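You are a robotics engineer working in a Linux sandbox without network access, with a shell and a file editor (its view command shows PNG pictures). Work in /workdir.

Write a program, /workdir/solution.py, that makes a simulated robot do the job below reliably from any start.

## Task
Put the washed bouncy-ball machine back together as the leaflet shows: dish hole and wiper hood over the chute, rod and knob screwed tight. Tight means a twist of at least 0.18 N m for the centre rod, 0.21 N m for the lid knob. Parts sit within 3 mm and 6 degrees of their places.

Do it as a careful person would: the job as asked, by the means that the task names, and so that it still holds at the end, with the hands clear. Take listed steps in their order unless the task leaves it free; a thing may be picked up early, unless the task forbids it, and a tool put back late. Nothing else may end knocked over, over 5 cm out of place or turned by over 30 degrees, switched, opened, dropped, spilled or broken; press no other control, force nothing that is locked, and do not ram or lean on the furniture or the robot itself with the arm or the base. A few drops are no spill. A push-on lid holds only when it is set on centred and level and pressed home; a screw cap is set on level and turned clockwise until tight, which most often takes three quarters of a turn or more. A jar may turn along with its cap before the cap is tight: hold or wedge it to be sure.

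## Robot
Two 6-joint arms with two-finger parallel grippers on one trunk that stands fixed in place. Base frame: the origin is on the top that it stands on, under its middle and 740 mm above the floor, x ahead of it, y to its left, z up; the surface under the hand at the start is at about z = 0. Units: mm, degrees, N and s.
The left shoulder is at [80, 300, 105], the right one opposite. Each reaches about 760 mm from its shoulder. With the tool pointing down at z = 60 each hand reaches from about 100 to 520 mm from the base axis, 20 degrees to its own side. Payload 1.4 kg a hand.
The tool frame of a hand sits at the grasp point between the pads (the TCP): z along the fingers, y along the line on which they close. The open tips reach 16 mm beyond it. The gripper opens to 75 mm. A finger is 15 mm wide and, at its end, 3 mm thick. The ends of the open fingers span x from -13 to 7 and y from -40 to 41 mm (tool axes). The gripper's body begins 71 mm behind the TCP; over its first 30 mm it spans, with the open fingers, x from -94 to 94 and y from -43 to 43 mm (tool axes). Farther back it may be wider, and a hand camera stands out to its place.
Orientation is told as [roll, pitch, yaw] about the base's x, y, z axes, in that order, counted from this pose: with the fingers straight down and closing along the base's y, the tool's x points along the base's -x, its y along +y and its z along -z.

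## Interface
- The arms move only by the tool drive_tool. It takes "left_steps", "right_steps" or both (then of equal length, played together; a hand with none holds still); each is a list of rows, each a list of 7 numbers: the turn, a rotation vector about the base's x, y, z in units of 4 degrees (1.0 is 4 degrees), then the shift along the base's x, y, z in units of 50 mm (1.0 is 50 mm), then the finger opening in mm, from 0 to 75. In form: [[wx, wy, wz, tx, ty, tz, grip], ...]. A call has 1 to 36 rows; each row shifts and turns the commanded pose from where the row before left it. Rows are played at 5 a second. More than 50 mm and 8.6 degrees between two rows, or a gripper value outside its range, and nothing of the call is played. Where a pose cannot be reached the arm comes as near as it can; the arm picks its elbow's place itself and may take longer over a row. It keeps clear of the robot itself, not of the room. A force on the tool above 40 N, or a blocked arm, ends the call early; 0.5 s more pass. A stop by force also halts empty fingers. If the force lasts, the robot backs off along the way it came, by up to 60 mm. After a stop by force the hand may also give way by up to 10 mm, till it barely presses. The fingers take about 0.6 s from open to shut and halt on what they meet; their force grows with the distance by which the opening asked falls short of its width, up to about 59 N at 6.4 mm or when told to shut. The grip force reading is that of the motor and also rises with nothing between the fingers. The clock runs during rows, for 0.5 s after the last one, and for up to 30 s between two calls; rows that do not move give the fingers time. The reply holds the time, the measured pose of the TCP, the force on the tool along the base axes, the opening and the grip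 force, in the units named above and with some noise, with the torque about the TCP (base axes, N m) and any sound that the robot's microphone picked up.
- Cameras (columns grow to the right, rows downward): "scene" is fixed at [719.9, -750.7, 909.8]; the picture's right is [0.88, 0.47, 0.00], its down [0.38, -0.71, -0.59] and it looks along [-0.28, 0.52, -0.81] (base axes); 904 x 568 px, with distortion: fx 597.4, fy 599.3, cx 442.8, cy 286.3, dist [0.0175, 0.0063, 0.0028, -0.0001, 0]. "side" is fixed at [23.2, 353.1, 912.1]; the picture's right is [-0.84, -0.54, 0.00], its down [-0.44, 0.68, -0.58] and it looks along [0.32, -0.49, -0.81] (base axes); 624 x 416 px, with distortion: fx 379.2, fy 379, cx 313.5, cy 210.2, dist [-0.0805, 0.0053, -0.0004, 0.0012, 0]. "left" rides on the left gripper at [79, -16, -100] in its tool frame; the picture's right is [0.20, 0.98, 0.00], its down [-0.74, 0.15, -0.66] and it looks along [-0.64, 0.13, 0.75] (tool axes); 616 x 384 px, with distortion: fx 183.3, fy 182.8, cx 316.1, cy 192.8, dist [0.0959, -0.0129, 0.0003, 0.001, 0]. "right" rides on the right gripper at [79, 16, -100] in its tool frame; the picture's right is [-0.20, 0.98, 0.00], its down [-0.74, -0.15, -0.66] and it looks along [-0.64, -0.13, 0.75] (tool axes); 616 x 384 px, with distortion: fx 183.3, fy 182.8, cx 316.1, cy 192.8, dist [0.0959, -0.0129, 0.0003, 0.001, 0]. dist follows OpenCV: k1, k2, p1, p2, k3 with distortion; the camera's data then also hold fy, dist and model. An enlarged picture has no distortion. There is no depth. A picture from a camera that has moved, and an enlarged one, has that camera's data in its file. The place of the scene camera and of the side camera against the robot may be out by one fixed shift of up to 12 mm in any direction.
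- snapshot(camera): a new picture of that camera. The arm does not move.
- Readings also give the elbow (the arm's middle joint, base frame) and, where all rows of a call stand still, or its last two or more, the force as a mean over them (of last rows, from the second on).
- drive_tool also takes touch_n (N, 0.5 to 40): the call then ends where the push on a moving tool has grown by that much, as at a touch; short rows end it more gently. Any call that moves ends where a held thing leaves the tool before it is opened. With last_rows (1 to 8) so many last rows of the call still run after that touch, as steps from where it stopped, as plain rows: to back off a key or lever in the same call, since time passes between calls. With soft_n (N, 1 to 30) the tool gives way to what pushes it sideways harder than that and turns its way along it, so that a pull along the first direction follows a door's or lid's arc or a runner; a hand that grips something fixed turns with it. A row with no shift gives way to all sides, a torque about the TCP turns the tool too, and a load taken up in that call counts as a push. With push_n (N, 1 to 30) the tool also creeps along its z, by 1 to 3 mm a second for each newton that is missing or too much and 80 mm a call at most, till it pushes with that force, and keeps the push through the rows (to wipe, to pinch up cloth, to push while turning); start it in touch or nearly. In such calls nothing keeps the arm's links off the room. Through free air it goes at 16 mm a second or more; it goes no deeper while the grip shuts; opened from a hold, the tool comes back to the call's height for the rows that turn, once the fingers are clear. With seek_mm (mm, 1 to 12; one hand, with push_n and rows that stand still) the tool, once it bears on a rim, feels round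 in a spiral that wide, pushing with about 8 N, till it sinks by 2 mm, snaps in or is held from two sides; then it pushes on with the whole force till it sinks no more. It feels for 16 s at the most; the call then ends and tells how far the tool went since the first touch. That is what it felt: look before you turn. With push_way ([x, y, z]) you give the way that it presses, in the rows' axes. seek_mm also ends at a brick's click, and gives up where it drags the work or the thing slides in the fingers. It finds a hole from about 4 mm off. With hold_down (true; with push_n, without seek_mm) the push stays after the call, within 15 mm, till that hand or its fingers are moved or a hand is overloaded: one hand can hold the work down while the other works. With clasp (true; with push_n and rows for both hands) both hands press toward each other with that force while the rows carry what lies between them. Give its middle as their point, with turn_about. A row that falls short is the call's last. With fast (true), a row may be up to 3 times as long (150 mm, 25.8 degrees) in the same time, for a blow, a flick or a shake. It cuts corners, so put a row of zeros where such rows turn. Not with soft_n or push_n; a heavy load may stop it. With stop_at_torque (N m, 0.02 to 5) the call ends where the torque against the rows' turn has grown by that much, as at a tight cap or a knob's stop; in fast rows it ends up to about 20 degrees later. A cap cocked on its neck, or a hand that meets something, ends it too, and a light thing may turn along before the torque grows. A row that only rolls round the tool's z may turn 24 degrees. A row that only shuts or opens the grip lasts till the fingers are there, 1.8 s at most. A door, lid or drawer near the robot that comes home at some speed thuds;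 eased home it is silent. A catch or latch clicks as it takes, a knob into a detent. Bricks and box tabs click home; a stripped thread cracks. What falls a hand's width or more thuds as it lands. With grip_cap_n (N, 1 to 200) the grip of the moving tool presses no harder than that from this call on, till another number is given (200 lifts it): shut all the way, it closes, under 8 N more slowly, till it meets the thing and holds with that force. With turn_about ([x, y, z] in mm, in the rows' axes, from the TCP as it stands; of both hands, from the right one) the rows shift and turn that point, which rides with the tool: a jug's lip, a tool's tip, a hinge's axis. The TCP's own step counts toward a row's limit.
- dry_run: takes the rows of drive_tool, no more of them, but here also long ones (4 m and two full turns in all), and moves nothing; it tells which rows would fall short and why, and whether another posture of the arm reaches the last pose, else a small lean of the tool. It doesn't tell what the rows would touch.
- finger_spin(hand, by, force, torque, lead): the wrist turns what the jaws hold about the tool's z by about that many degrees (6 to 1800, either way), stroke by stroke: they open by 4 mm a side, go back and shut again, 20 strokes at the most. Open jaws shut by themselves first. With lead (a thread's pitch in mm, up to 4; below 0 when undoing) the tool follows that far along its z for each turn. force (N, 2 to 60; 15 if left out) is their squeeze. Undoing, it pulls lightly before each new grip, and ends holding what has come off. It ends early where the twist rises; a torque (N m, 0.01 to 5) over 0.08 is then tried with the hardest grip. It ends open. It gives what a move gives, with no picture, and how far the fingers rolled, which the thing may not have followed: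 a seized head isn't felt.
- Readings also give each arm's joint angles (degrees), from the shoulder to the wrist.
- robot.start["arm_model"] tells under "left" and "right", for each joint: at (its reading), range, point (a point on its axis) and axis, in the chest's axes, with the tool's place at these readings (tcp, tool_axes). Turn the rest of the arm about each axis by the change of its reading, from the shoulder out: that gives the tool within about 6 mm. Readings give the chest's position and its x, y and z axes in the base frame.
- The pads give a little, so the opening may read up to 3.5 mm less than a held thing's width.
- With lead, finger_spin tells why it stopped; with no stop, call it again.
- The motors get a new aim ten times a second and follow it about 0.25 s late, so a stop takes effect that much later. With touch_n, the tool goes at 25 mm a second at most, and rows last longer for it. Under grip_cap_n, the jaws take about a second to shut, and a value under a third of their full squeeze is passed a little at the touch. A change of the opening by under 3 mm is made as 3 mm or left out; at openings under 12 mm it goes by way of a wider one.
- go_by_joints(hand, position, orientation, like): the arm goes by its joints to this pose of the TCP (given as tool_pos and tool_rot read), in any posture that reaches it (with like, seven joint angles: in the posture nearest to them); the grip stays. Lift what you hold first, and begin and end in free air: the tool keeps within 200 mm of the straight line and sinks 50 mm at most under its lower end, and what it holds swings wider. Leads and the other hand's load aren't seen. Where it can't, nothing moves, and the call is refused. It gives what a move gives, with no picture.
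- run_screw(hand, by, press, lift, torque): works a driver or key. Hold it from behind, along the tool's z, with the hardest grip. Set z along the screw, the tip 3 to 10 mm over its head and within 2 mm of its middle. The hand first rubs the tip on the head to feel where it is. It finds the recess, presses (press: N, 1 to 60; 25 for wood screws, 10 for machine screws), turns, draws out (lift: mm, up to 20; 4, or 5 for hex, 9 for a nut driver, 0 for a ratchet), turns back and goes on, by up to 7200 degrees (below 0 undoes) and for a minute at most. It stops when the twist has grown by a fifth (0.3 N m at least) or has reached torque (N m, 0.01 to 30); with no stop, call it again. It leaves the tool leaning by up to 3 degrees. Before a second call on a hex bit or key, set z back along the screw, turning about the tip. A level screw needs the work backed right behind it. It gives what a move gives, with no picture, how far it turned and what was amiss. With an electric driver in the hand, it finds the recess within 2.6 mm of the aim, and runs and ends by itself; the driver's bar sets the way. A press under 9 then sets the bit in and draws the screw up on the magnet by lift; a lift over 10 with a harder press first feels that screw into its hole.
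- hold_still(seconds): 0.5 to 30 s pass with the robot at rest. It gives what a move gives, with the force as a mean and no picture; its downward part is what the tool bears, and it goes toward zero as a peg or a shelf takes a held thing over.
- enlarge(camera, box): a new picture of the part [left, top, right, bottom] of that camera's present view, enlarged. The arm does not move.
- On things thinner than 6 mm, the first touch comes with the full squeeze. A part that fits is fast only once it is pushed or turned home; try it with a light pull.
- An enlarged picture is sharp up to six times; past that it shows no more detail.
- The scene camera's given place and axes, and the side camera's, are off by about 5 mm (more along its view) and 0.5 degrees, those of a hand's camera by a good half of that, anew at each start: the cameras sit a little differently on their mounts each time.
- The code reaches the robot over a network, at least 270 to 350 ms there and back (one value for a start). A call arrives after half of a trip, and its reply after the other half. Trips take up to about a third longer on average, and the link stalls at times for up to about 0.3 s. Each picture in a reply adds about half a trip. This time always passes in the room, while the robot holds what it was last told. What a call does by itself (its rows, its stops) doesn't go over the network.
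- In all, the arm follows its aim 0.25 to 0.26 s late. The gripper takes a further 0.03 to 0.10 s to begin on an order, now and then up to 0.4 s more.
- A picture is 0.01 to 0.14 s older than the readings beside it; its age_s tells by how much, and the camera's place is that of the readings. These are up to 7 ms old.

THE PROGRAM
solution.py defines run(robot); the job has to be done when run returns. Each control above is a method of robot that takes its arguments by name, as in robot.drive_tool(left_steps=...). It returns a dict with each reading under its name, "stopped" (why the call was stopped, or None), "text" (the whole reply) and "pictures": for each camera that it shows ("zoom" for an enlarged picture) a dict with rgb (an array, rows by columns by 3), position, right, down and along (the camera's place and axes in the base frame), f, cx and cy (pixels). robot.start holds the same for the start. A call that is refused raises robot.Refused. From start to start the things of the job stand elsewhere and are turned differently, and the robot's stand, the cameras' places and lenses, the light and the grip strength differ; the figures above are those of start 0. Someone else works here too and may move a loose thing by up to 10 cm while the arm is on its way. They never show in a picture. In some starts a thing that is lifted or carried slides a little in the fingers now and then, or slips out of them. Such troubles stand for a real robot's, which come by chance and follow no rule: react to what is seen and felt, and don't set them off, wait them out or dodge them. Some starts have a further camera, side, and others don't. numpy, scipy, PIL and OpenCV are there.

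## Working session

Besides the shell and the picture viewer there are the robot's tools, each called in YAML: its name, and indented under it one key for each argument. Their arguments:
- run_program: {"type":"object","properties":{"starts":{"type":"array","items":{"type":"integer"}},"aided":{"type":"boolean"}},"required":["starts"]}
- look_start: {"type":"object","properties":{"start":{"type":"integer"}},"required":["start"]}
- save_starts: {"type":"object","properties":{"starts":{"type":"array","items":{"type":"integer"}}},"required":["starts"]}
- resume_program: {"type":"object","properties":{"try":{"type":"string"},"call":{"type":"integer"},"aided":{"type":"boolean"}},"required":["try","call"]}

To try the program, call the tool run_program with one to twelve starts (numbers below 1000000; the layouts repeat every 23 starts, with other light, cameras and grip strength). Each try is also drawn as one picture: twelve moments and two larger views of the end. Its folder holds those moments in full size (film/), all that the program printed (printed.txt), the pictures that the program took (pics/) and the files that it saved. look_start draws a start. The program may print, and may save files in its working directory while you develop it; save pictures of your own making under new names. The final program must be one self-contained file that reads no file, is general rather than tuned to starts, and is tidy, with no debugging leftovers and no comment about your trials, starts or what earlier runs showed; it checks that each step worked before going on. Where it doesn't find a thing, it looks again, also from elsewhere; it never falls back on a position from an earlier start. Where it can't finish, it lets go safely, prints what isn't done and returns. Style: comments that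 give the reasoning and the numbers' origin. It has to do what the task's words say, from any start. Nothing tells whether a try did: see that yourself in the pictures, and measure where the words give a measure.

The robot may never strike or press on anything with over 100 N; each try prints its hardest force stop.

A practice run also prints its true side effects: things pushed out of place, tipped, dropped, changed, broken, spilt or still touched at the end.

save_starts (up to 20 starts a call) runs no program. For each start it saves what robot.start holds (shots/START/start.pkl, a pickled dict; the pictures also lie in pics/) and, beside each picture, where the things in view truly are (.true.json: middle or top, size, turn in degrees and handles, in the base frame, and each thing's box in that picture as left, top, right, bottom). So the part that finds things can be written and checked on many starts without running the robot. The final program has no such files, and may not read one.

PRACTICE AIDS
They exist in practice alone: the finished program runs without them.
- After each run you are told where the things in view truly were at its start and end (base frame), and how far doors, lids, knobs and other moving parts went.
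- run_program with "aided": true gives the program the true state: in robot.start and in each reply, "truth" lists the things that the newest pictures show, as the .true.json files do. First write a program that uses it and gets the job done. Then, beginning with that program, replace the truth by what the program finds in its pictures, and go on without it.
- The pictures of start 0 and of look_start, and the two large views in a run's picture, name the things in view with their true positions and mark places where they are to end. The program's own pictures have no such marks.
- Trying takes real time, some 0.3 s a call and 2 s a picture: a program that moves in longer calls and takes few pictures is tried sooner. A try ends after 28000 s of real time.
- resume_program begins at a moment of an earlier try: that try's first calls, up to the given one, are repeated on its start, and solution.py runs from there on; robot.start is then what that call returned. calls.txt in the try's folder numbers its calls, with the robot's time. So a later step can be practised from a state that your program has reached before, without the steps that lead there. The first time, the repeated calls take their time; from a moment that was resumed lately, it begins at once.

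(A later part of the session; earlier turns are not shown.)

run_program:
  starts: [175,176,177,178,179,180,181,182,183,184,185,186]
  aided: false

```text
start 175: the program ran to its end; ended at 2832 s after 1094 calls; force stops 0; side effects: none; picture: runs/034_start175/film.png
truly, at the start (base frame, mm): machine foot middle [357.0, 13.0, 82.0], turned 85.0 degrees; coin cup middle [254.0, 182.0, 18.0], turned 50.0 degrees; ball chute middle [516.0, 6.0, 17.0], turned -41.0 degrees; machine body middle [509.0, 301.0, 50.0], turned 92.0 degrees; coin mechanism middle [485.0, 168.0, 27.0], turned -154.0 degrees; hopper dish middle [222.0, 326.0, 19.0], turned -35.0 degrees; pocket wheel middle [165.0, -14.0, 12.0], turned 53.0 degrees; wiper plate middle [196.0, -154.0, 12.0], turned -58.0 degrees; clear globe middle [455.0, -426.0, 50.0], turned -8.0 degrees; machine lid middle [281.0, -307.0, 16.0], turned 137.0 degrees; centre rod middle [454.0, -174.0, 58.0], turned -114.0 degrees; lid knob middle [546.0, 86.0, 10.0], turned -175.0 degrees; ball machine leaflet middle [640.0, -328.0, 133.0], turned -90.0 degrees; sealed jar of bouncy balls middle [670.0, 380.0, 61.0], turned -90.0 degrees
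truly, at the end (base frame, mm): machine foot middle [357.0, 13.0, 82.0], turned 85.0 degrees; coin cup middle [321.0, 17.0, 30.0], turned -95.0 degrees; ball chute middle [395.0, 10.0, 29.0], turned 85.0 degrees; machine body middle [349.0, 14.0, 62.0], turned 85.0 degrees; coin mechanism middle [404.0, 9.0, 83.0], turned 85.0 degrees; hopper dish middle [349.0, 14.0, 124.0], turned 85.0 degrees; pocket wheel middle [349.0, 14.0, 128.0], turned 86.0 degrees; wiper plate middle [354.0, 14.0, 142.0], turned 88.0 degrees; clear globe middle [348.0, 13.0, 181.0], turned 118.0 degrees; machine lid middle [349.0, 14.0, 240.0], turned -104.0 degrees; centre rod middle [349.0, 14.0, 211.0], turned 90.0 degrees; lid knob middle [349.0, 14.0, 265.0], turned 160.0 degrees
The rod holds a twist of 0.47 N m.
The knob holds a twist of 0.60 N m.
The machine is together, with rod and knob tight.

start 176: the program ran to its end; ended at 2827 s after 1063 calls; force stops 0; side effects: none; picture: runs/034_start176/film.png
truly, at the start (base frame, mm): machine foot middle [311.0, -196.0, 82.0], turned -125.0 degrees; coin cup middle [237.0, -9.0, 18.0], turned 98.0 degrees; ball chute middle [442.0, -315.0, 17.0], turned 144.0 degrees; machine body middle [388.0, 197.0, 50.0], turned 68.0 degrees; coin mechanism middle [353.0, 37.0, 27.0], turned -77.0 degrees; hopper dish middle [173.0, 116.0, 19.0], turned -155.0 degrees; pocket wheel middle [484.0, -64.0, 12.0], turned -113.0 degrees; wiper plate middle [619.0, -219.0, 12.0], turned -90.0 degrees; clear globe middle [733.0, -410.0, 50.0], turned 12.0 degrees; machine lid middle [479.0, -528.0, 16.0], turned 157.0 degrees; centre rod middle [516.0, -194.0, 58.0], turned -66.0 degrees; lid knob middle [511.0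, 62.0, 10.0], turned 25.0 degrees; sealed jar of bouncy balls middle [346.0, 389.0, 61.0], turned -45.0 degrees; ball machine leaflet middle [809.0, -96.0, 133.0], turned -45.0 degrees
truly, at the end (base frame, mm): machine foot middle [311.0, -196.0, 82.0], turned -125.0 degrees; coin cup middle [341.0, -216.0, 30.0], turned 55.0 degrees; ball chute middle [280.0, -173.0, 29.0], turned -126.0 degrees; machine body middle [317.0, -200.0, 62.0], turned -126.0 degrees; coin mechanism middle [273.0, -168.0, 83.0], turned -126.0 degrees; hopper dish middle [318.0, -200.0, 124.0], turned -125.0 degrees; pocket wheel middle [318.0, -200.0, 128.0], turned -125.0 degrees; wiper plate middle [314.0, -198.0, 142.0], turned -126.0 degrees; clear globe middle [318.0, -201.0, 181.0], turned 14.0 degrees; machine lid middle [318.0, -201.0, 240.0], turned -96.0 degrees; centre rod middle [317.0, -200.0, 211.0], turned 139.0 degrees; lid knob middle [317.0, -200.0, 265.0], turned 62.0 degrees; sealed jar of bouncy balls middle [346.0, 389.0, 61.0], turned -45.0 degrees
The rod holds a twist of 0.46 N m.
The knob holds a twist of 0.34 N m.
The machine is together, with rod and knob tight.

start 177: the program ran to its end; ended at 3113 s after 1142 calls; force stops 0; side effects: none; picture: runs/034_start177/film.png
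truly, at the start (base frame, mm): machine foot middle [344.0, -49.0, 82.0], turned 100.0 degrees; coin cup middle [375.0, 96.0, 18.0], turned -21.0 degrees; ball chute middle [555.0, 93.0, 17.0], turned 143.0 degrees; machine body middle [538.0, 237.0, 50.0], turned 103.0 degrees; coin mechanism middle [516.0, -1.0, 27.0], turned 152.0 degrees; hopper dish middle [205.0, 129.0, 19.0], turned 72.0 degrees; pocket wheel middle [234.0, -283.0, 12.0], turned -94.0 degrees; wiper plate middle [369.0, -270.0, 12.0], turned 156.0 degrees; clear globe middle [370.0, -565.0, 50.0], turned -109.0 degrees; machine lid middle [143.0, -496.0, 16.0], turned 43.0 degrees; centre rod middle [498.0, -279.0, 58.0], turned -87.0 degrees; lid knob middle [268.0, -432.0, 10.0], turned -95.0 degrees; ball machine leaflet middle [644.0, -347.0, 133.0], turned -92.0 degrees; sealed jar of bouncy balls middle [670.0, 280.0, 61.0], turned -90.0 degrees
truly, at the end (base frame, mm): machine foot middle [343.0, -48.0, 82.0], turned 99.0 degrees; coin cup middle [308.0, -54.0, 30.0], turned 99.0 degrees; ball chute middle [381.0, -42.0, 29.0], turned 100.0 degrees; machine body middle [336.0, -49.0, 62.0], turned 100.0 degrees; coin mechanism middle [390.0, -40.0, 83.0], turned 99.0 degrees; hopper dish middle [336.0, -49.0, 124.0], turned 100.0 degrees; pocket wheel middle [336.0, -50.0, 128.0], turned 100.0 degrees; wiper plate middle [340.0, -49.0, 142.0], turned 100.0 degrees; clear globe middle [336.0, -49.0, 181.0], turned 74.0 degrees; machine lid middle [336.0, -50.0, 240.0], turned 172.0 degrees; centre rod middle [336.0, -49.0, 211.0], turned 156.0 degrees; lid knob middle [336.0, -49.0, 265.0], turned 6.0 degrees
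Setback: out of the right arm's reach
Setback: out of the right arm's reach
Setback: the body doesn't stand as it seemed to
Setback: missed the mechanism
Setback: the right hand was stopped: stopped in row 10 (right hand): the held thing left the tool; the commanded pose is now the measured one
The rod holds a twist of 0.60 N m.
Setback: out of the right arm's reach
Setback: out of the right arm's reach
The knob holds a twist of 0.60 N m.
The machine is together, with rod and knob tight.

start 178: the program ran to its end; ended at 2792 s after 1031 calls; force stops 0; side effects: none; picture: runs/034_start178/film.png
truly, at the start (base frame, mm): machine foot middle [261.0, 23.0, 82.0], turned 180.0 degrees; coin cup middle [535.0, 80.0, 18.0], turned -7.0 degrees; ball chute middle [508.0, -3.0, 17.0], turned 59.0 degrees; machine body middle [448.0, 325.0, 50.0], turned 91.0 degrees; coin mechanism middle [199.0, 238.0, 27.0], turned -5.0 degrees; hopper dish middle [188.0, 378.0, 19.0], turned -3.0 degrees; pocket wheel middle [240.0, -162.0, 12.0], turned -95.0 degrees; wiper plate middle [485.0, -125.0, 12.0], turned -82.0 degrees; clear globe middle [432.0, -462.0, 50.0], turned 13.0 degrees; machine lid middle [235.0, -348.0, 16.0], turned 49.0 degrees; centre rod middle [363.0, -238.0, 58.0], turned -76.0 degrees; lid knob middle [351.0, 149.0, 10.0], turned 121.0 degrees; ball machine leaflet middle [661.0, -297.0, 133.0], turned -89.0 degrees; sealed jar of bouncy balls middle [670.0, 380.0, 61.0], turned -90.0 degrees
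truly, at the end (base frame, mm): machine foot middle [261.0, 24.0, 82.0], turned 179.0 degrees; coin cup middle [261.0, -12.0, 30.0], turned 0.0 degrees; ball chute middle [262.0, 62.0, 29.0], turned 179.0 degrees; machine body middle [261.0, 16.0, 62.0], turned 179.0 degrees; coin mechanism middle [262.0, 71.0, 83.0], turned 179.0 degrees; hopper dish middle [260.0, 16.0, 124.0], turned 179.0 degrees; pocket wheel middle [260.0, 17.0, 128.0], turned 180.0 degrees; wiper plate middle [261.0, 21.0, 142.0], turned -180.0 degrees; clear globe middle [261.0, 17.0, 181.0], turned 162.0 degrees; machine lid middle [261.0, 17.0, 240.0], turned 176.0 degrees; centre rod middle [261.0, 16.0, 211.0], turned -156.0 degrees; lid knob middle [261.0, 16.0, 265.0], turned 121.0 degrees
The rod holds a twist of 0.60 N m.
The knob holds a twist of 0.60 N m.
The machine is together, with rod and knob tight.

start 179: the program ran to its end; ended at 605 s after 238 calls; force stops 0; side effects: bm chute is still touched; picture: runs/034_start179/film.png
truly, at the start (base frame, mm): machine foot middle [297.0, -220.0, 82.0], turned -90.0 degrees; coin cup middle [374.0, -76.0, 18.0], turned 33.0 degrees; ball chute middle [129.0, -221.0, 17.0], turned -72.0 degrees; machine body middle [529.0, 0.0, 50.0], turned 158.0 degrees; coin mechanism middle [239.0, -99.0, 27.0], turned -23.0 degrees; hopper dish middle [148.0, 127.0, 19.0], turned 91.0 degrees; pocket wheel middle [501.0, -238.0, 12.0], turned 180.0 degrees; wiper plate middle [410.0, -383.0, 12.0], turned -66.0 degrees; clear globe middle [183.0, -604.0, 50.0], turned 124.0 degrees; machine lid middle [232.0, -381.0, 16.0], turned -5.0 degrees; centre rod middle [339.0, -534.0, 58.0], turned -77.0 degrees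; lid knob middle [412.0, -457.0, 10.0], turned -86.0 degrees; sealed jar of bouncy balls middle [670.0, 180.0, 61.0], turned -90.0 degrees; ball machine leaflet middle [620.0, -570.0, 133.0], turned -85.0 degrees; red tape gun middle [229.0, 654.0, 29.0], turned 10.0 degrees
truly, at the end (base frame, mm): machine foot middle [301.0, -219.0, 82.0], turned -90.0 degrees; coin cup middle [338.0, -219.0, 30.0], turned 90.0 degrees; ball chute middle [194.0, -465.0, 360.0], turned -148.0 degrees; machine body middle [529.0, 0.0, 50.0], turned 158.0 degrees; coin mechanism middle [239.0, -99.0, 27.0], turned -23.0 degrees; hopper dish middle [148.0, 127.0, 19.0], turned 91.0 degrees; pocket wheel middle [501.0, -238.0, 12.0], turned 180.0 degrees; wiper plate middle [410.0, -383.0, 12.0], turned -66.0 degrees; clear globe middle [183.0, -604.0, 50.0], turned 124.0 degrees; machine lid middle [232.0, -381.0, 16.0], turned -5.0 degrees; centre rod middle [339.0, -534.0, 58.0], turned -77.0 degrees; lid knob middle [412.0, -457.0, 10.0], turned -86.0 degrees; red tape gun middle [229.0, 654.0, 29.0], turned 10.0 degrees
Setback: the right hand can't be lined up
Setback: the right hand can't be lined up
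Setback: out of the right arm's reach
Setback: out of the right arm's reach
Setback: out of the right arm's reach
Setback: out of the right arm's reach
Setback: out of the right arm's reach
Setback: out of the right arm's reach
Setback: out of the right arm's reach
Setback: out of the right arm's reach
Stopped: the chute doesn't get to its place
Not done: chute, body, mechanism, dish, wheel, wiper, rod, globe, lid, knob

start 180: the program ran to its end; ended at 2765 s after 1053 calls; force stops 0; side effects: none; picture: runs/034_start180/film.png
truly, at the start (base frame, mm): machine foot middle [330.0, -131.0, 82.0], turned 98.0 degrees; coin cup middle [582.0, -129.0, 18.0], turned -52.0 degrees; ball chute middle [252.0, 6.0, 17.0], turned 12.0 degrees; machine body middle [478.0, 108.0, 50.0], turned -51.0 degrees; coin mechanism middle [151.0, 9.0, 27.0], turned 126.0 degrees; hopper dish middle [301.0, 130.0, 19.0], turned -93.0 degrees; pocket wheel middle [213.0, -365.0, 12.0], turned -94.0 degrees; wiper plate middle [396.0, -270.0, 12.0], turned 77.0 degrees; clear globe middle [401.0, -523.0, 50.0], turned -67.0 degrees; machine lid middle [172.0, -519.0, 16.0], turned 26.0 degrees; centre rod middle [441.0, -355.0, 58.0], turned -63.0 degrees; lid knob middle [462.0, -33.0, 10.0], turned -32.0 degrees; ball machine leaflet middle [610.0, -415.0, 133.0], turned -91.0 degrees; sealed jar of bouncy balls middle [670.0, 280.0, 61.0], turned -90.0 degrees
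truly, at the end (base frame, mm): machine foot middle [349.0, -134.0, 82.0], turned 1.0 degrees; coin cup middle [348.0, -98.0, 30.0], turned 1.0 degrees; ball chute middle [349.0, -172.0, 29.0], turned 0.0 degrees; machine body middle [349.0, -126.0, 62.0], turned 1.0 degrees; coin mechanism middle [350.0, -181.0, 83.0], turned 1.0 degrees; hopper dish middle [349.0, -126.0, 124.0], turned 1.0 degrees; pocket wheel middle [349.0, -127.0, 128.0], turned 1.0 degrees; wiper plate middle [349.0, -131.0, 142.0], turned 4.0 degrees; clear globe middle [349.0, -126.0, 181.0], turned 60.0 degrees; machine lid middle [349.0, -126.0, 240.0], turned 131.0 degrees; centre rod middle [349.0, -126.0, 211.0], turned -164.0 degrees; lid knob middle [349.0, -126.0, 265.0], turned -90.0 degrees
The rod holds a twist of 0.60 N m.
The knob holds a twist of 0.36 N m.
The machine is together, with rod and knob tight.

start 181: the program ran to its end; ended at 2638 s after 1001 calls; force stops 0; side effects: none; picture: runs/034_start181/film.png
truly, at the start (base frame, mm): machine foot middle [273.0, -102.0, 82.0], turned 83.0 degrees; coin cup middle [426.0, -160.0, 18.0], turned 80.0 degrees; ball chute middle [472.0, -29.0, 17.0], turned 42.0 degrees; machine body middle [402.0, 333.0, 50.0], turned -139.0 degrees; coin mechanism middle [464.0, 150.0, 27.0], turned 140.0 degrees; hopper dish middle [294.0, 113.0, 19.0], turned 74.0 degrees; pocket wheel middle [230.0, -282.0, 12.0], turned -93.0 degrees; wiper plate middle [343.0, -310.0, 12.0], turned -25.0 degrees; clear globe middle [297.0, -513.0, 50.0], turned -102.0 degrees; machine lid middle [84.0, -489.0, 16.0], turned 14.0 degrees; centre rod middle [472.0, -400.0, 58.0], turned -92.0 degrees; lid knob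 middle [570.0, 41.0, 10.0], turned -163.0 degrees; ball machine leaflet middle [640.0, -332.0, 133.0], turned -93.0 degrees; sealed jar of bouncy balls middle [670.0, 280.0, 61.0], turned -90.0 degrees
truly, at the end (base frame, mm): machine foot middle [272.0, -102.0, 82.0], turned 83.0 degrees; coin cup middle [236.0, -97.0, 30.0], turned 82.0 degrees; ball chute middle [310.0, -106.0, 29.0], turned 83.0 degrees; machine body middle [264.0, -100.0, 62.0], turned 83.0 degrees; coin mechanism middle [319.0, -107.0, 83.0], turned 83.0 degrees; hopper dish middle [264.0, -101.0, 124.0], turned 83.0 degrees; pocket wheel middle [264.0, -101.0, 128.0], turned 83.0 degrees; wiper plate middle [269.0, -102.0, 141.0], turned 76.0 degrees; clear globe middle [264.0, -101.0, 181.0], turned 42.0 degrees; machine lid middle [264.0, -101.0, 240.0], turned 84.0 degrees; centre rod middle [264.0, -101.0, 211.0], turned 167.0 degrees; lid knob middle [264.0, -101.0, 265.0], turned -53.0 degrees
The rod holds a twist of 0.60 N m.
The knob holds a twist of 0.60 N m.
The machine is together, with rod and knob tight.

start 182: the program ran to its end; ended at 3561 s after 1373 calls; force stops 0; side effects: none; picture: runs/034_start182/film.png
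truly, at the start (base frame, mm): machine foot middle [270.0, -91.0, 82.0], turned -104.0 degrees; coin cup middle [409.0, -98.0, 18.0], turned -99.0 degrees; ball chute middle [538.0, -76.0, 17.0], turned -162.0 degrees; machine body middle [486.0, 273.0, 50.0], turned 170.0 degrees; coin mechanism middle [477.0, 90.0, 27.0], turned 90.0 degrees; hopper dish middle [171.0, 121.0, 19.0], turned -150.0 degrees; pocket wheel middle [302.0, -281.0, 12.0], turned -126.0 degrees; wiper plate middle [480.0, -203.0, 12.0], turned -85.0 degrees; clear globe middle [449.0, -491.0, 50.0], turned 67.0 degrees; machine lid middle [209.0, -468.0, 16.0], turned -8.0 degrees; centre rod middle [454.0, -309.0, 58.0], turned -116.0 degrees; lid knob middle [327.0, -388.0, 10.0], turned -107.0 degrees; ball machine leaflet middle [662.0, -381.0, 133.0], turned -90.0 degrees; sealed jar of bouncy balls middle [670.0, 280.0, 61.0], turned -90.0 degrees
truly, at the end (base frame, mm): machine foot middle [270.0, -91.0, 82.0], turned -104.0 degrees; coin cup middle [306.0, -100.0, 30.0], turned -104.0 degrees; ball chute middle [233.0, -81.0, 29.0], turned -105.0 degrees; machine body middle [278.0, -93.0, 62.0], turned -104.0 degrees; coin mechanism middle [224.0, -80.0, 83.0], turned -104.0 degrees; hopper dish middle [278.0, -93.0, 124.0], turned -104.0 degrees; pocket wheel middle [277.0, -92.0, 128.0], turned -104.0 degrees; wiper plate middle [273.0, -92.0, 141.0], turned -103.0 degrees; clear globe middle [278.0, -93.0, 181.0], turned -178.0 degrees; machine lid middle [278.0, -93.0, 240.0], turned 126.0 degrees; centre rod middle [278.0, -93.0, 211.0], turned 144.0 degrees; lid knob middle [170.0, 36.0, 16.0], turned -155.0 degrees
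Setback: missed the mechanism
The rod holds a twist of 0.52 N m.
Setback: the right arm was stopped on its way: stopped in row 9 (right hand): the held thing left the tool; the commanded pose is now the measured one
Setback: the knob doesn't go in
Setback: the knob doesn't go in
Setback: the knob doesn't go in
Setback: the right arm was stopped on its way: out of reach
Setback: out of the right arm's reach
Setback: out of the right arm's reach
Setback: the left hand can't be lined up
Setback: lost sight of the knob
Setback: lost sight of the knob
Stopped: the knob doesn't get to its place
Not done: knob

start 183: the program ran to its end; ended at 2786 s after 1097 calls; force stops 0; side effects: none; picture: runs/034_start183/film.png
truly, at the start (base frame, mm): machine foot middle [302.0, 194.0, 82.0], turned -94.0 degrees; coin cup middle [188.0, 315.0, 18.0], turned 24.0 degrees; ball chute middle [453.0, 247.0, 17.0], turned 178.0 degrees; machine body middle [490.0, 515.0, 50.0], turned -144.0 degrees; coin mechanism middle [557.0, 167.0, 27.0], turned 168.0 degrees; hopper dish middle [95.0, 487.0, 19.0], turned 156.0 degrees; pocket wheel middle [178.0, 41.0, 12.0], turned 171.0 degrees; wiper plate middle [162.0, 185.0, 12.0], turned -158.0 degrees; clear globe middle [332.0, -63.0, 50.0], turned 75.0 degrees; machine lid middle [217.0, -218.0, 16.0], turned 90.0 degrees; centre rod middle [477.0, -93.0, 58.0], turned -75.0 degrees; lid knob middle [549.0, 225.0, 10.0], turned -89.0 degrees; ball machine leaflet middle [622.0, -185.0, 133.0], turned -94.0 degrees; red toy fish middle [320.0, -665.0, 20.0], turned -65.0 degrees; sealed jar of bouncy balls middle [670.0, 580.0, 61.0], turned -90.0 degrees
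truly, at the end (base frame, mm): machine foot middle [317.0, 193.0, 82.0], turned -179.0 degrees; coin cup middle [318.0, 156.0, 30.0], turned 2.0 degrees; ball chute middle [316.0, 231.0, 29.0], turned -179.0 degrees; machine body middle [317.0, 185.0, 62.0], turned -180.0 degrees; coin mechanism middle [317.0, 240.0, 83.0], turned -180.0 degrees; hopper dish middle [317.0, 185.0, 124.0], turned -179.0 degrees; pocket wheel middle [317.0, 185.0, 128.0], turned -179.0 degrees; wiper plate middle [317.0, 190.0, 142.0], turned -178.0 degrees; clear globe middle [317.0, 185.0, 181.0], turned 155.0 degrees; machine lid middle [317.0, 185.0, 240.0], turned 133.0 degrees; centre rod middle [317.0, 185.0, 211.0], turned 128.0 degrees; lid knob middle [317.0, 185.0, 265.0], turned -153.0 degrees; red toy fish middle [320.0, -665.0, 20.0], turned -65.0 degrees
Setback: the chute doesn't stand as it seemed to
The rod holds a twist of 0.45 N m.
The knob holds a twist of 0.60 N m.
The machine is together, with rod and knob tight.

start 184: the program ran to its end; ended at 2777 s after 1067 calls; force stops 0; side effects: none; picture: runs/034_start184/film.png
truly, at the start (base frame, mm): machine foot middle [286.0, -188.0, 82.0], turned -118.0 degrees; coin cup middle [470.0, -169.0, 18.0], turned 143.0 degrees; ball chute middle [107.0, 50.0, 17.0], turned 13.0 degrees; machine body middle [481.0, 120.0, 50.0], turned 76.0 degrees; coin mechanism middle [367.0, -2.0, 27.0], turned 115.0 degrees; hopper dish middle [238.0, 179.0, 19.0], turned 71.0 degrees; pocket wheel middle [403.0, -331.0, 12.0], turned -37.0 degrees; wiper plate middle [510.0, -249.0, 12.0], turned -28.0 degrees; clear globe middle [682.0, -430.0, 50.0], turned -133.0 degrees; machine lid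 middle [516.0, -527.0, 16.0], turned -61.0 degrees; centre rod middle [643.0, -337.0, 58.0], turned -29.0 degrees; lid knob middle [579.0, -350.0, 10.0], turned -34.0 degrees; sealed jar of bouncy balls middle [346.0, 389.0, 61.0], turned -45.0 degrees
truly, at the end (base frame, mm): machine foot middle [317.0, -154.0, 82.0], turned -2.0 degrees; coin cup middle [318.0, -117.0, 30.0], turned -2.0 degrees; ball chute middle [316.0, -192.0, 29.0], turned -2.0 degrees; machine body middle [317.0, -146.0, 62.0], turned -2.0 degrees; coin mechanism middle [316.0, -201.0, 83.0], turned -2.0 degrees; hopper dish middle [317.0, -146.0, 124.0], turned -2.0 degrees; pocket wheel middle [318.0, -146.0, 128.0], turned -2.0 degrees; wiper plate middle [317.0, -151.0, 142.0], turned 1.0 degrees; clear globe middle [318.0, -146.0, 181.0], turned -97.0 degrees; machine lid middle [318.0, -146.0, 240.0], turned 68.0 degrees; centre rod middle [317.0, -146.0, 211.0], turned -171.0 degrees; lid knob middle [317.0, -146.0, 265.0], turned -44.0 degrees; sealed jar of bouncy balls middle [346.0, 389.0, 61.0], turned -45.0 degrees
The rod holds a twist of 0.60 N m.
The knob holds a twist of 0.34 N m.
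The machine is together, with rod and knob tight.

start 185: the program ran to its end; ended at 4794 s after 1826 calls; force stops 1, the hardest at 43 N; side effects: none; picture: runs/034_start185/film.png
truly, at the start (base frame, mm): machine foot middle [183.0, -46.0, 82.0], turned 152.0 degrees; coin cup middle [181.0, 278.0, 18.0], turned 7.0 degrees; ball chute middle [509.0, 77.0, 17.0], turned -22.0 degrees; machine body middle [602.0, 251.0, 50.0], turned 30.0 degrees; coin mechanism middle [375.0, 246.0, 27.0], turned 105.0 degrees; hopper dish middle [177.0, 418.0, 19.0], turned 88.0 degrees; pocket wheel middle [230.0, 140.0, 12.0], turned 91.0 degrees; wiper plate middle [385.0, -3.0, 12.0], turned 74.0 degrees; clear globe middle [427.0, -248.0, 50.0], turned -89.0 degrees; machine lid middle [243.0, -312.0, 16.0], turned -109.0 degrees; centre rod middle [365.0, -146.0, 58.0], turned -106.0 degrees; lid knob middle [356.0, 106.0, 10.0], turned 135.0 degrees; ball machine leaflet middle [656.0, -199.0, 133.0], turned -88.0 degrees; sealed jar of bouncy balls middle [670.0, 480.0, 61.0], turned -90.0 degrees
truly, at the end (base frame, mm): machine foot middle [244.0, -51.0, 82.0], turned 28.0 degrees; coin cup middle [226.0, -19.0, 30.0], turned 29.0 degrees; ball chute middle [262.0, -84.0, 29.0], turned 29.0 degrees; machine body middle [240.0, -44.0, 62.0], turned 28.0 degrees; coin mechanism middle [266.0, -92.0, 83.0], turned 27.0 degrees; hopper dish middle [240.0, -44.0, 124.0], turned 28.0 degrees; pocket wheel middle [240.0, -43.0, 128.0], turned 28.0 degrees; wiper plate middle [242.0, -48.0, 141.0], turned 28.0 degrees; clear globe middle [240.0, -44.0, 181.0], turned 12.0 degrees; machine lid middle [241.0, -44.0, 240.0], turned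 2.0 degrees; centre rod middle [240.0, -44.0, 211.0], turned 66.0 degrees; lid knob middle [246.0, 266.0, 10.0], turned 11.0 degrees
Setback: the right hand was stopped: stopped in row 12 (right hand): the held thing left the tool; the commanded pose is now the measured one
The rod holds a twist of 0.60 N m.
Setback: the left arm was stopped on its way: stopped in row 10 (left hand): the held thing left the tool; the commanded pose is now the measured one
Setback: the knob doesn't go in
Setback: the knob doesn't go in
Setback: the knob doesn't go in
Setback: the knob doesn't go in
Setback: the knob doesn't go in
Setback: the knob doesn't go in
Setback: the knob doesn't go in
Setback: the knob doesn't go in
Stopped: the knob doesn't get to its place
Not done: knob

start 186: the program ran to its end; ended at 2902 s after 1065 calls; force stops 0; side effects: none; picture: runs/034_start186/film.png
truly, at the start (base frame, mm): machine foot middle [273.0, -15.0, 82.0], turned -87.0 degrees; coin cup middle [490.0, 99.0, 18.0], turned 145.0 degrees; ball chute middle [96.0, 38.0, 17.0], turned -170.0 degrees; machine body middle [453.0, -37.0, 50.0], turned 20.0 degrees; coin mechanism middle [325.0, 120.0, 27.0], turned -83.0 degrees; hopper dish middle [481.0, 304.0, 19.0], turned 138.0 degrees; pocket wheel middle [57.0, -135.0, 12.0], turned -100.0 degrees; wiper plate middle [289.0, -215.0, 12.0], turned 85.0 degrees; clear globe middle [468.0, -377.0, 50.0], turned -83.0 degrees; machine lid middle [247.0, -363.0, 16.0], turned -98.0 degrees; centre rod middle [516.0, -277.0, 58.0], turned -99.0 degrees; lid knob middle [327.0, -120.0, 10.0], turned -88.0 degrees; ball machine leaflet middle [658.0, -251.0, 133.0], turned -92.0 degrees; sealed jar of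 bouncy balls middle [670.0, 380.0, 61.0], turned -90.0 degrees
truly, at the end (base frame, mm): machine foot middle [273.0, -15.0, 82.0], turned -87.0 degrees; coin cup middle [310.0, -13.0, 30.0], turned -87.0 degrees; ball chute middle [235.0, -16.0, 29.0], turned -87.0 degrees; machine body middle [281.0, -14.0, 62.0], turned -87.0 degrees; coin mechanism middle [226.0, -17.0, 83.0], turned -87.0 degrees; hopper dish middle [281.0, -14.0, 124.0], turned -87.0 degrees; pocket wheel middle [281.0, -14.0, 128.0], turned -86.0 degrees; wiper plate middle [276.0, -15.0, 142.0], turned -84.0 degrees; clear globe middle [281.0, -14.0, 181.0], turned 19.0 degrees; machine lid middle [281.0, -14.0, 240.0], turned 35.0 degrees; centre rod middle [281.0, -14.0, 211.0], turned 159.0 degrees; lid knob middle [281.0, -14.0, 265.0], turned -114.0 degrees
Setback: the chute doesn't stand as it seemed to
Setback: the left arm was stopped on its way: stopped in row 11 (left hand): the held thing left the tool; the commanded pose is now the measured one
Setback: the right hand was stopped: stopped in row 11 (right hand): the held thing left the tool; the commanded pose is now the measured one
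The rod holds a twist of 0.44 N m.
The knob holds a twist of 0.60 N m.
The machine is together, with rod and knob tight.
```

```bash
cd /workdir; ls runs/034_start185 runs/034_start185/film; ls runs/034_start185/pics | wc -l; tail -3 runs/034_start185/calls.txt; ls runs/034_start185/pics | tail -4; cat $(ls runs/034_start185/pics/*.json | tail -1); grep -n "knob" src/d_parts.py src/h_plan.py; cat src/d_parts.py | sed -n 1,105p; for s in 175 176 179 180 183 186; do stat -c '%y %n' runs/034_start$s/film.png; done
```

```text
runs/034_start185:
calls.txt
film
film.png
pics
printed.txt
solution.py

runs/034_start185/film:
00_0s.png
01_77s.png
02_247s.png
03_480s.png
04_834s.png
05_1155s.png
06_1752s.png
07_2398s.png
08_2956s.png
09_3456s.png
10_4264s.png
11_4794s.png
1596
1824 4778.5 s drive_tool
1825 4786.7 s drive_tool
1826 4794.2 s drive_tool
998_zoom.json
998_zoom.png
999_zoom.json
999_zoom.png
{"position": [78.9, 1264.5, 1326.1], "right": [-0.9843, -0.1764, 0.0], "down": [-0.1288, 0.7186, -0.6834], "along": [0.1205, -0.6727, -0.73], "f": 2237.2, "cx": 221.6, "cy": 384.3, "age_s": 0.028}src/d_parts.py:100:    "knob": Shape([Lathe([(0, 0), (11, 0), (11, 3.8), (14.7, 3.8), (15.75, 5.1), (15.75, 17), (13.9, 19.2), (0, 19.2)])]),
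src/h_plan.py:9:    "wiper": [(0.97, 0.23, 0.13), (-0.97, 0.23, 0.13)], "rod": [(1, 0, 0.08)], "globe": [(1, 0, 0)], "knob": [(1, 0, 0)],
src/h_plan.py:14:    "rod": [((0, 0, 32), 1, 8)], "knob": [((0, 0, 11), 1, 31.4), ((0, 0, 9.6), 2, 19.2)],
src/h_plan.py:124:    Part("knob", (0, 0, 260), ROUND, 0.5, 36, (8,), [(0, 0, 7, 0, 31.4, 0)], 4, 0.21),


# ---------------------------------------------------------------- the machine's parts
# Sizes in mm, measured by fitting these outlines to enlarged pictures. Every part has its
# origin on the post's axis or in its own middle, level with its underside, and its front at -y.

def both(make):
    return [make(1), make(-1)]


def make_foot():
    # The plate's edges are rounded, so they show 0.6 mm inside its 140 x 156 x 12.
    solids = [box(-69.4, 69.4, -85.4, 69.4, 0.6, 11.4)]
    for sx in (1, -1):  # four tapered pegs, which go inside the body's corners
        solids += both(lambda sy: Hull([(sx * x, sy * y, z) for z, ends in (
            (12, (40.1, 52.1)), (18, (40.1, 52.1)), (24, (42.6, 49.6))) for x in ends for y in ends]))
    fence = lambda at, out, top: [(at, 12), (at + 3 * out, 12), (at + 3 * out, top), (at + 2.1 * out, top)]
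    solids += both(lambda s: prism("y", fence(28.6 * s, s, 19), 11.4, 46.6))  # the cup's frame
    solids += both(lambda s: prism("x", fence(29 + 14.6 * s, s, 19), -31.6, 31.6))
    solids += both(lambda s: prism("y", fence(19.6 * s, s, 19), -48, -16))  # the chute's rails and stops
    solids += both(lambda s: prism("x", fence(-44.6 + 32.5 * s, s, 19), -16, 16))
    return Shape(solids + make_post().solids)


def make_post():
    square = ((4.5, 141.5), (4.5, 149.4), (3.4, 153))
    return Shape([Lathe([(0, 12), (7, 12), (7, 139.8), (6.3, 141.5), (0, 141.5)]),
                  Hull([(x * w, y * w, z) for x in (1, -1) for y in (1, -1) for w, z in square]),
                  Lathe([(0, 153), (3, 153), (3, 163), (1.8, 164), (0, 164)])])


def make_cup():
    # Its walls meet in seams, which would pass for the outline of a cup that is farther off.
    x, y = 27.95, 13.9
    seams = [line(*ends) for s in (1, -1) for ends in (
        [(-x, s * y, 3), (x, s * y, 3)], [(s * x, -y, 3), (s * x, y, 3)],
        [(25.15, s * y, 3), (25.15, s * y, 35.8)], [(-25.15, s * y, 3), (-25.15, s * y, 35.8)])]
    return Shape(both(lambda s: box(x * s, 25.15 * s, -y, y, 0, 35.8)) + both(lambda s: box(-x, x, y * s, 11.1 * s, 0, 35.8))
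                 + [box(-x, x, -y, y, 0, 3)], seams)


def make_chute():
    cheek = [(-32, 0), (32, 0), (32, 33), (-12.1, 33), (-32, 17.2)]
    return Shape(both(lambda s: prism("x", cheek, 19 * s, 16 * s))
                 + [prism("x", [(-32, 0), (32, 0), (32, 22), (-32, 3.2)], -16, 16), box(-16, 16, -32, -29.5, 0, 16.8)])


def make_body():
    a, b = 56, 52.6
    slot = lambda s: [(a * s, 43.8), (26 * s, 43.8), (26 * s, 95), (28 * s, 100), (a * s, 100)]
    door = lambda s: [(a * s, 43.8), (20.2 * s, 43.8), (20.2 * s, 4), (22.2 * s, 0), (a * s, 0)]
    return Shape(both(lambda s: box(a * s, b * s, -a, a, 0, 100))
                 + [box(-a, a, b, a, 0, 100), box(-30, 30, -a, -b, 36, 43.8)]
                 + both(lambda s: prism("y", slot(s), -a, -b)) + both(lambda s: prism("y", door(s), -a, -b)))


def make_mechanism():
    back = [(5.3, 0), (7.5, 0), (7.5, 53.9), (3.4, 53.9), (3.4, 5)]
    return Shape([box(-31, 31, -4.6, -1.1, 0, 53.9), box(-25.4, 25.4, -1.1, 3.4, 0.5, 53.9), prism("x", back, -31, 31),
                  box(-19.2, 19.2, -18.7, -13.8, 23, 30.6), box(-13.7, 13.7, -4.66, -4.6, 45.8, 49.6)]
                 + both(lambda s: box(16.1 * s, 24.9 * s, 7.5, 20, 0, 43.5)))


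def make_dish():
    wall = [(52.4, 10.8), (61.5, 10.8), (61.5, 38), (59.2, 38), (58.5, 33), (58.5, 23.5), (52.4, 23.5)]
    return Shape([box(-62, 62, -62, 62, 7.3, 10.8), box(-51, 51, -51, 51, 0, 7.3), Lathe(wall)],
                 [ring(7.5, 10.8), ring(14.4, 10.8, (0, -33))])


def make_wheel():
    return Shape([Lathe([(7.4, 0), (51.3, 0), (51.3, 12.1), (14, 12.1), (14, 23.8), (7.4, 23.8)])],
                 [ring(14.3, 12.1, at) for at in ((33, 0), (0, 33), (-33, 0))])


def make_wiper():
    hood = [(x * s, y) for s in (1, -1) for x, y in ((13, -13), (22, -20), (22, -44.2), (11.8, -49.2))]
    return Shape(both(lambda s: box(13 * s, 4.8 * s, -13, 13, 11, 23)) + both(lambda s: box(-13, 13, 13 * s, 4.8 * s, 11, 23))
                 + [prism("z", hood, 11, 13.8), box(-7.9, 7.9, 13, 40, 11, 13.8), box(-1.9, 1.9, 20, 39, 0, 11)]
                 + both(lambda s: box(18 * s, 22 * s, -43, -21, 0, 11)))


@functools.lru_cache(None)
def make_fingers(width):
    """Both fingers in the tool's frame. Sections: z, front x, back x, inner y, outer y."""
    cuts = ((16, 6.9, -3, -0.37, 2.97), (7, 7.1, -12, 0, 4.5), (-11.4, 7.35, -28.3, 0.71, 7.58),
            (-36, 7.47, -49.9, 2.4, 17.7), (-71, 7.5, -90, 3, 30))
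    corners = lambda cuts, s: [(x, s * (y + width / 2), z) for z, *ends in cuts for x in ends[:2] for y in ends[2:]]
    shape = Shape([Hull(corners(part, s)) for part in (cuts[:3], cuts[2:]) for s in (1, -1)])
    exact = shape.pts[:, 2] > -34  # farther back the outline is only good enough to tell what it hides
    shape.pts, shape.tan = shape.pts[exact], shape.tan[exact]
    return shape


SHAPES = {
    "foot": make_foot(), "cup": make_cup(), "chute": make_chute(), "body": make_body(),
    "mechanism": make_mechanism(), "dish": make_dish(), "wheel": make_wheel(), "wiper": make_wiper(),
    "rod": Shape([Lathe([(0, 0), (12.87, 0), (12.87, 16), (3.97, 19.3), (3.97, 113), (2.9, 115), (0, 115)])]),
    "globe": Shape([Lathe([(54.3, 0), (56.9, 0), (56.9, 100), (54.3, 100)])], clear=True),
    "lid": Shape([Lathe([(4.5, 0), (61.5, 0), (61.5, 9.5), (18, 19), (18, 30.7), (16.5, 32), (4.5, 32)])]),
    "knob": Shape([Lathe([(0, 0), (11, 0), (11, 3.8), (14.7, 3.8), (15.75, 5.1), (15.75, 17), (13.9, 19.2), (0, 19.2)])]),
    # Things to keep clear of. The leaflet is an A3 card that leans back by 30 degrees.
    "leaflet": Shape([prism("x", [(-96.9, 1.8), (-96, 1.3), (51.5, 259.4), (50.6, 259.9)], -210.4, 210.4)]),
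    "jar": Shape([Lathe([(0, 0), (44.5, 0), (44.5, 110), (46.7, 110), (46.7, 121.6), (0, 121.6)])]),
}
WALL = Shape([box(-1500, 1500, 115, 400, 0, 900)])  # in the leaflet's frame: it stands at the back of the table
1970-01-01 00:00:00.000000000 +0000 runs/034_start175/film.png
1970-01-01 00:00:00.000000000 +0000 runs/034_start176/film.png
1970-01-01 00:00:00.000000000 +0000 runs/034_start179/film.png
1970-01-01 00:00:00.000000000 +0000 runs/034_start180/film.png
1970-01-01 00:00:00.000000000 +0000 runs/034_start183/film.png
1970-01-01 00:00:00.000000000 +0000 runs/034_start186/film.png
```

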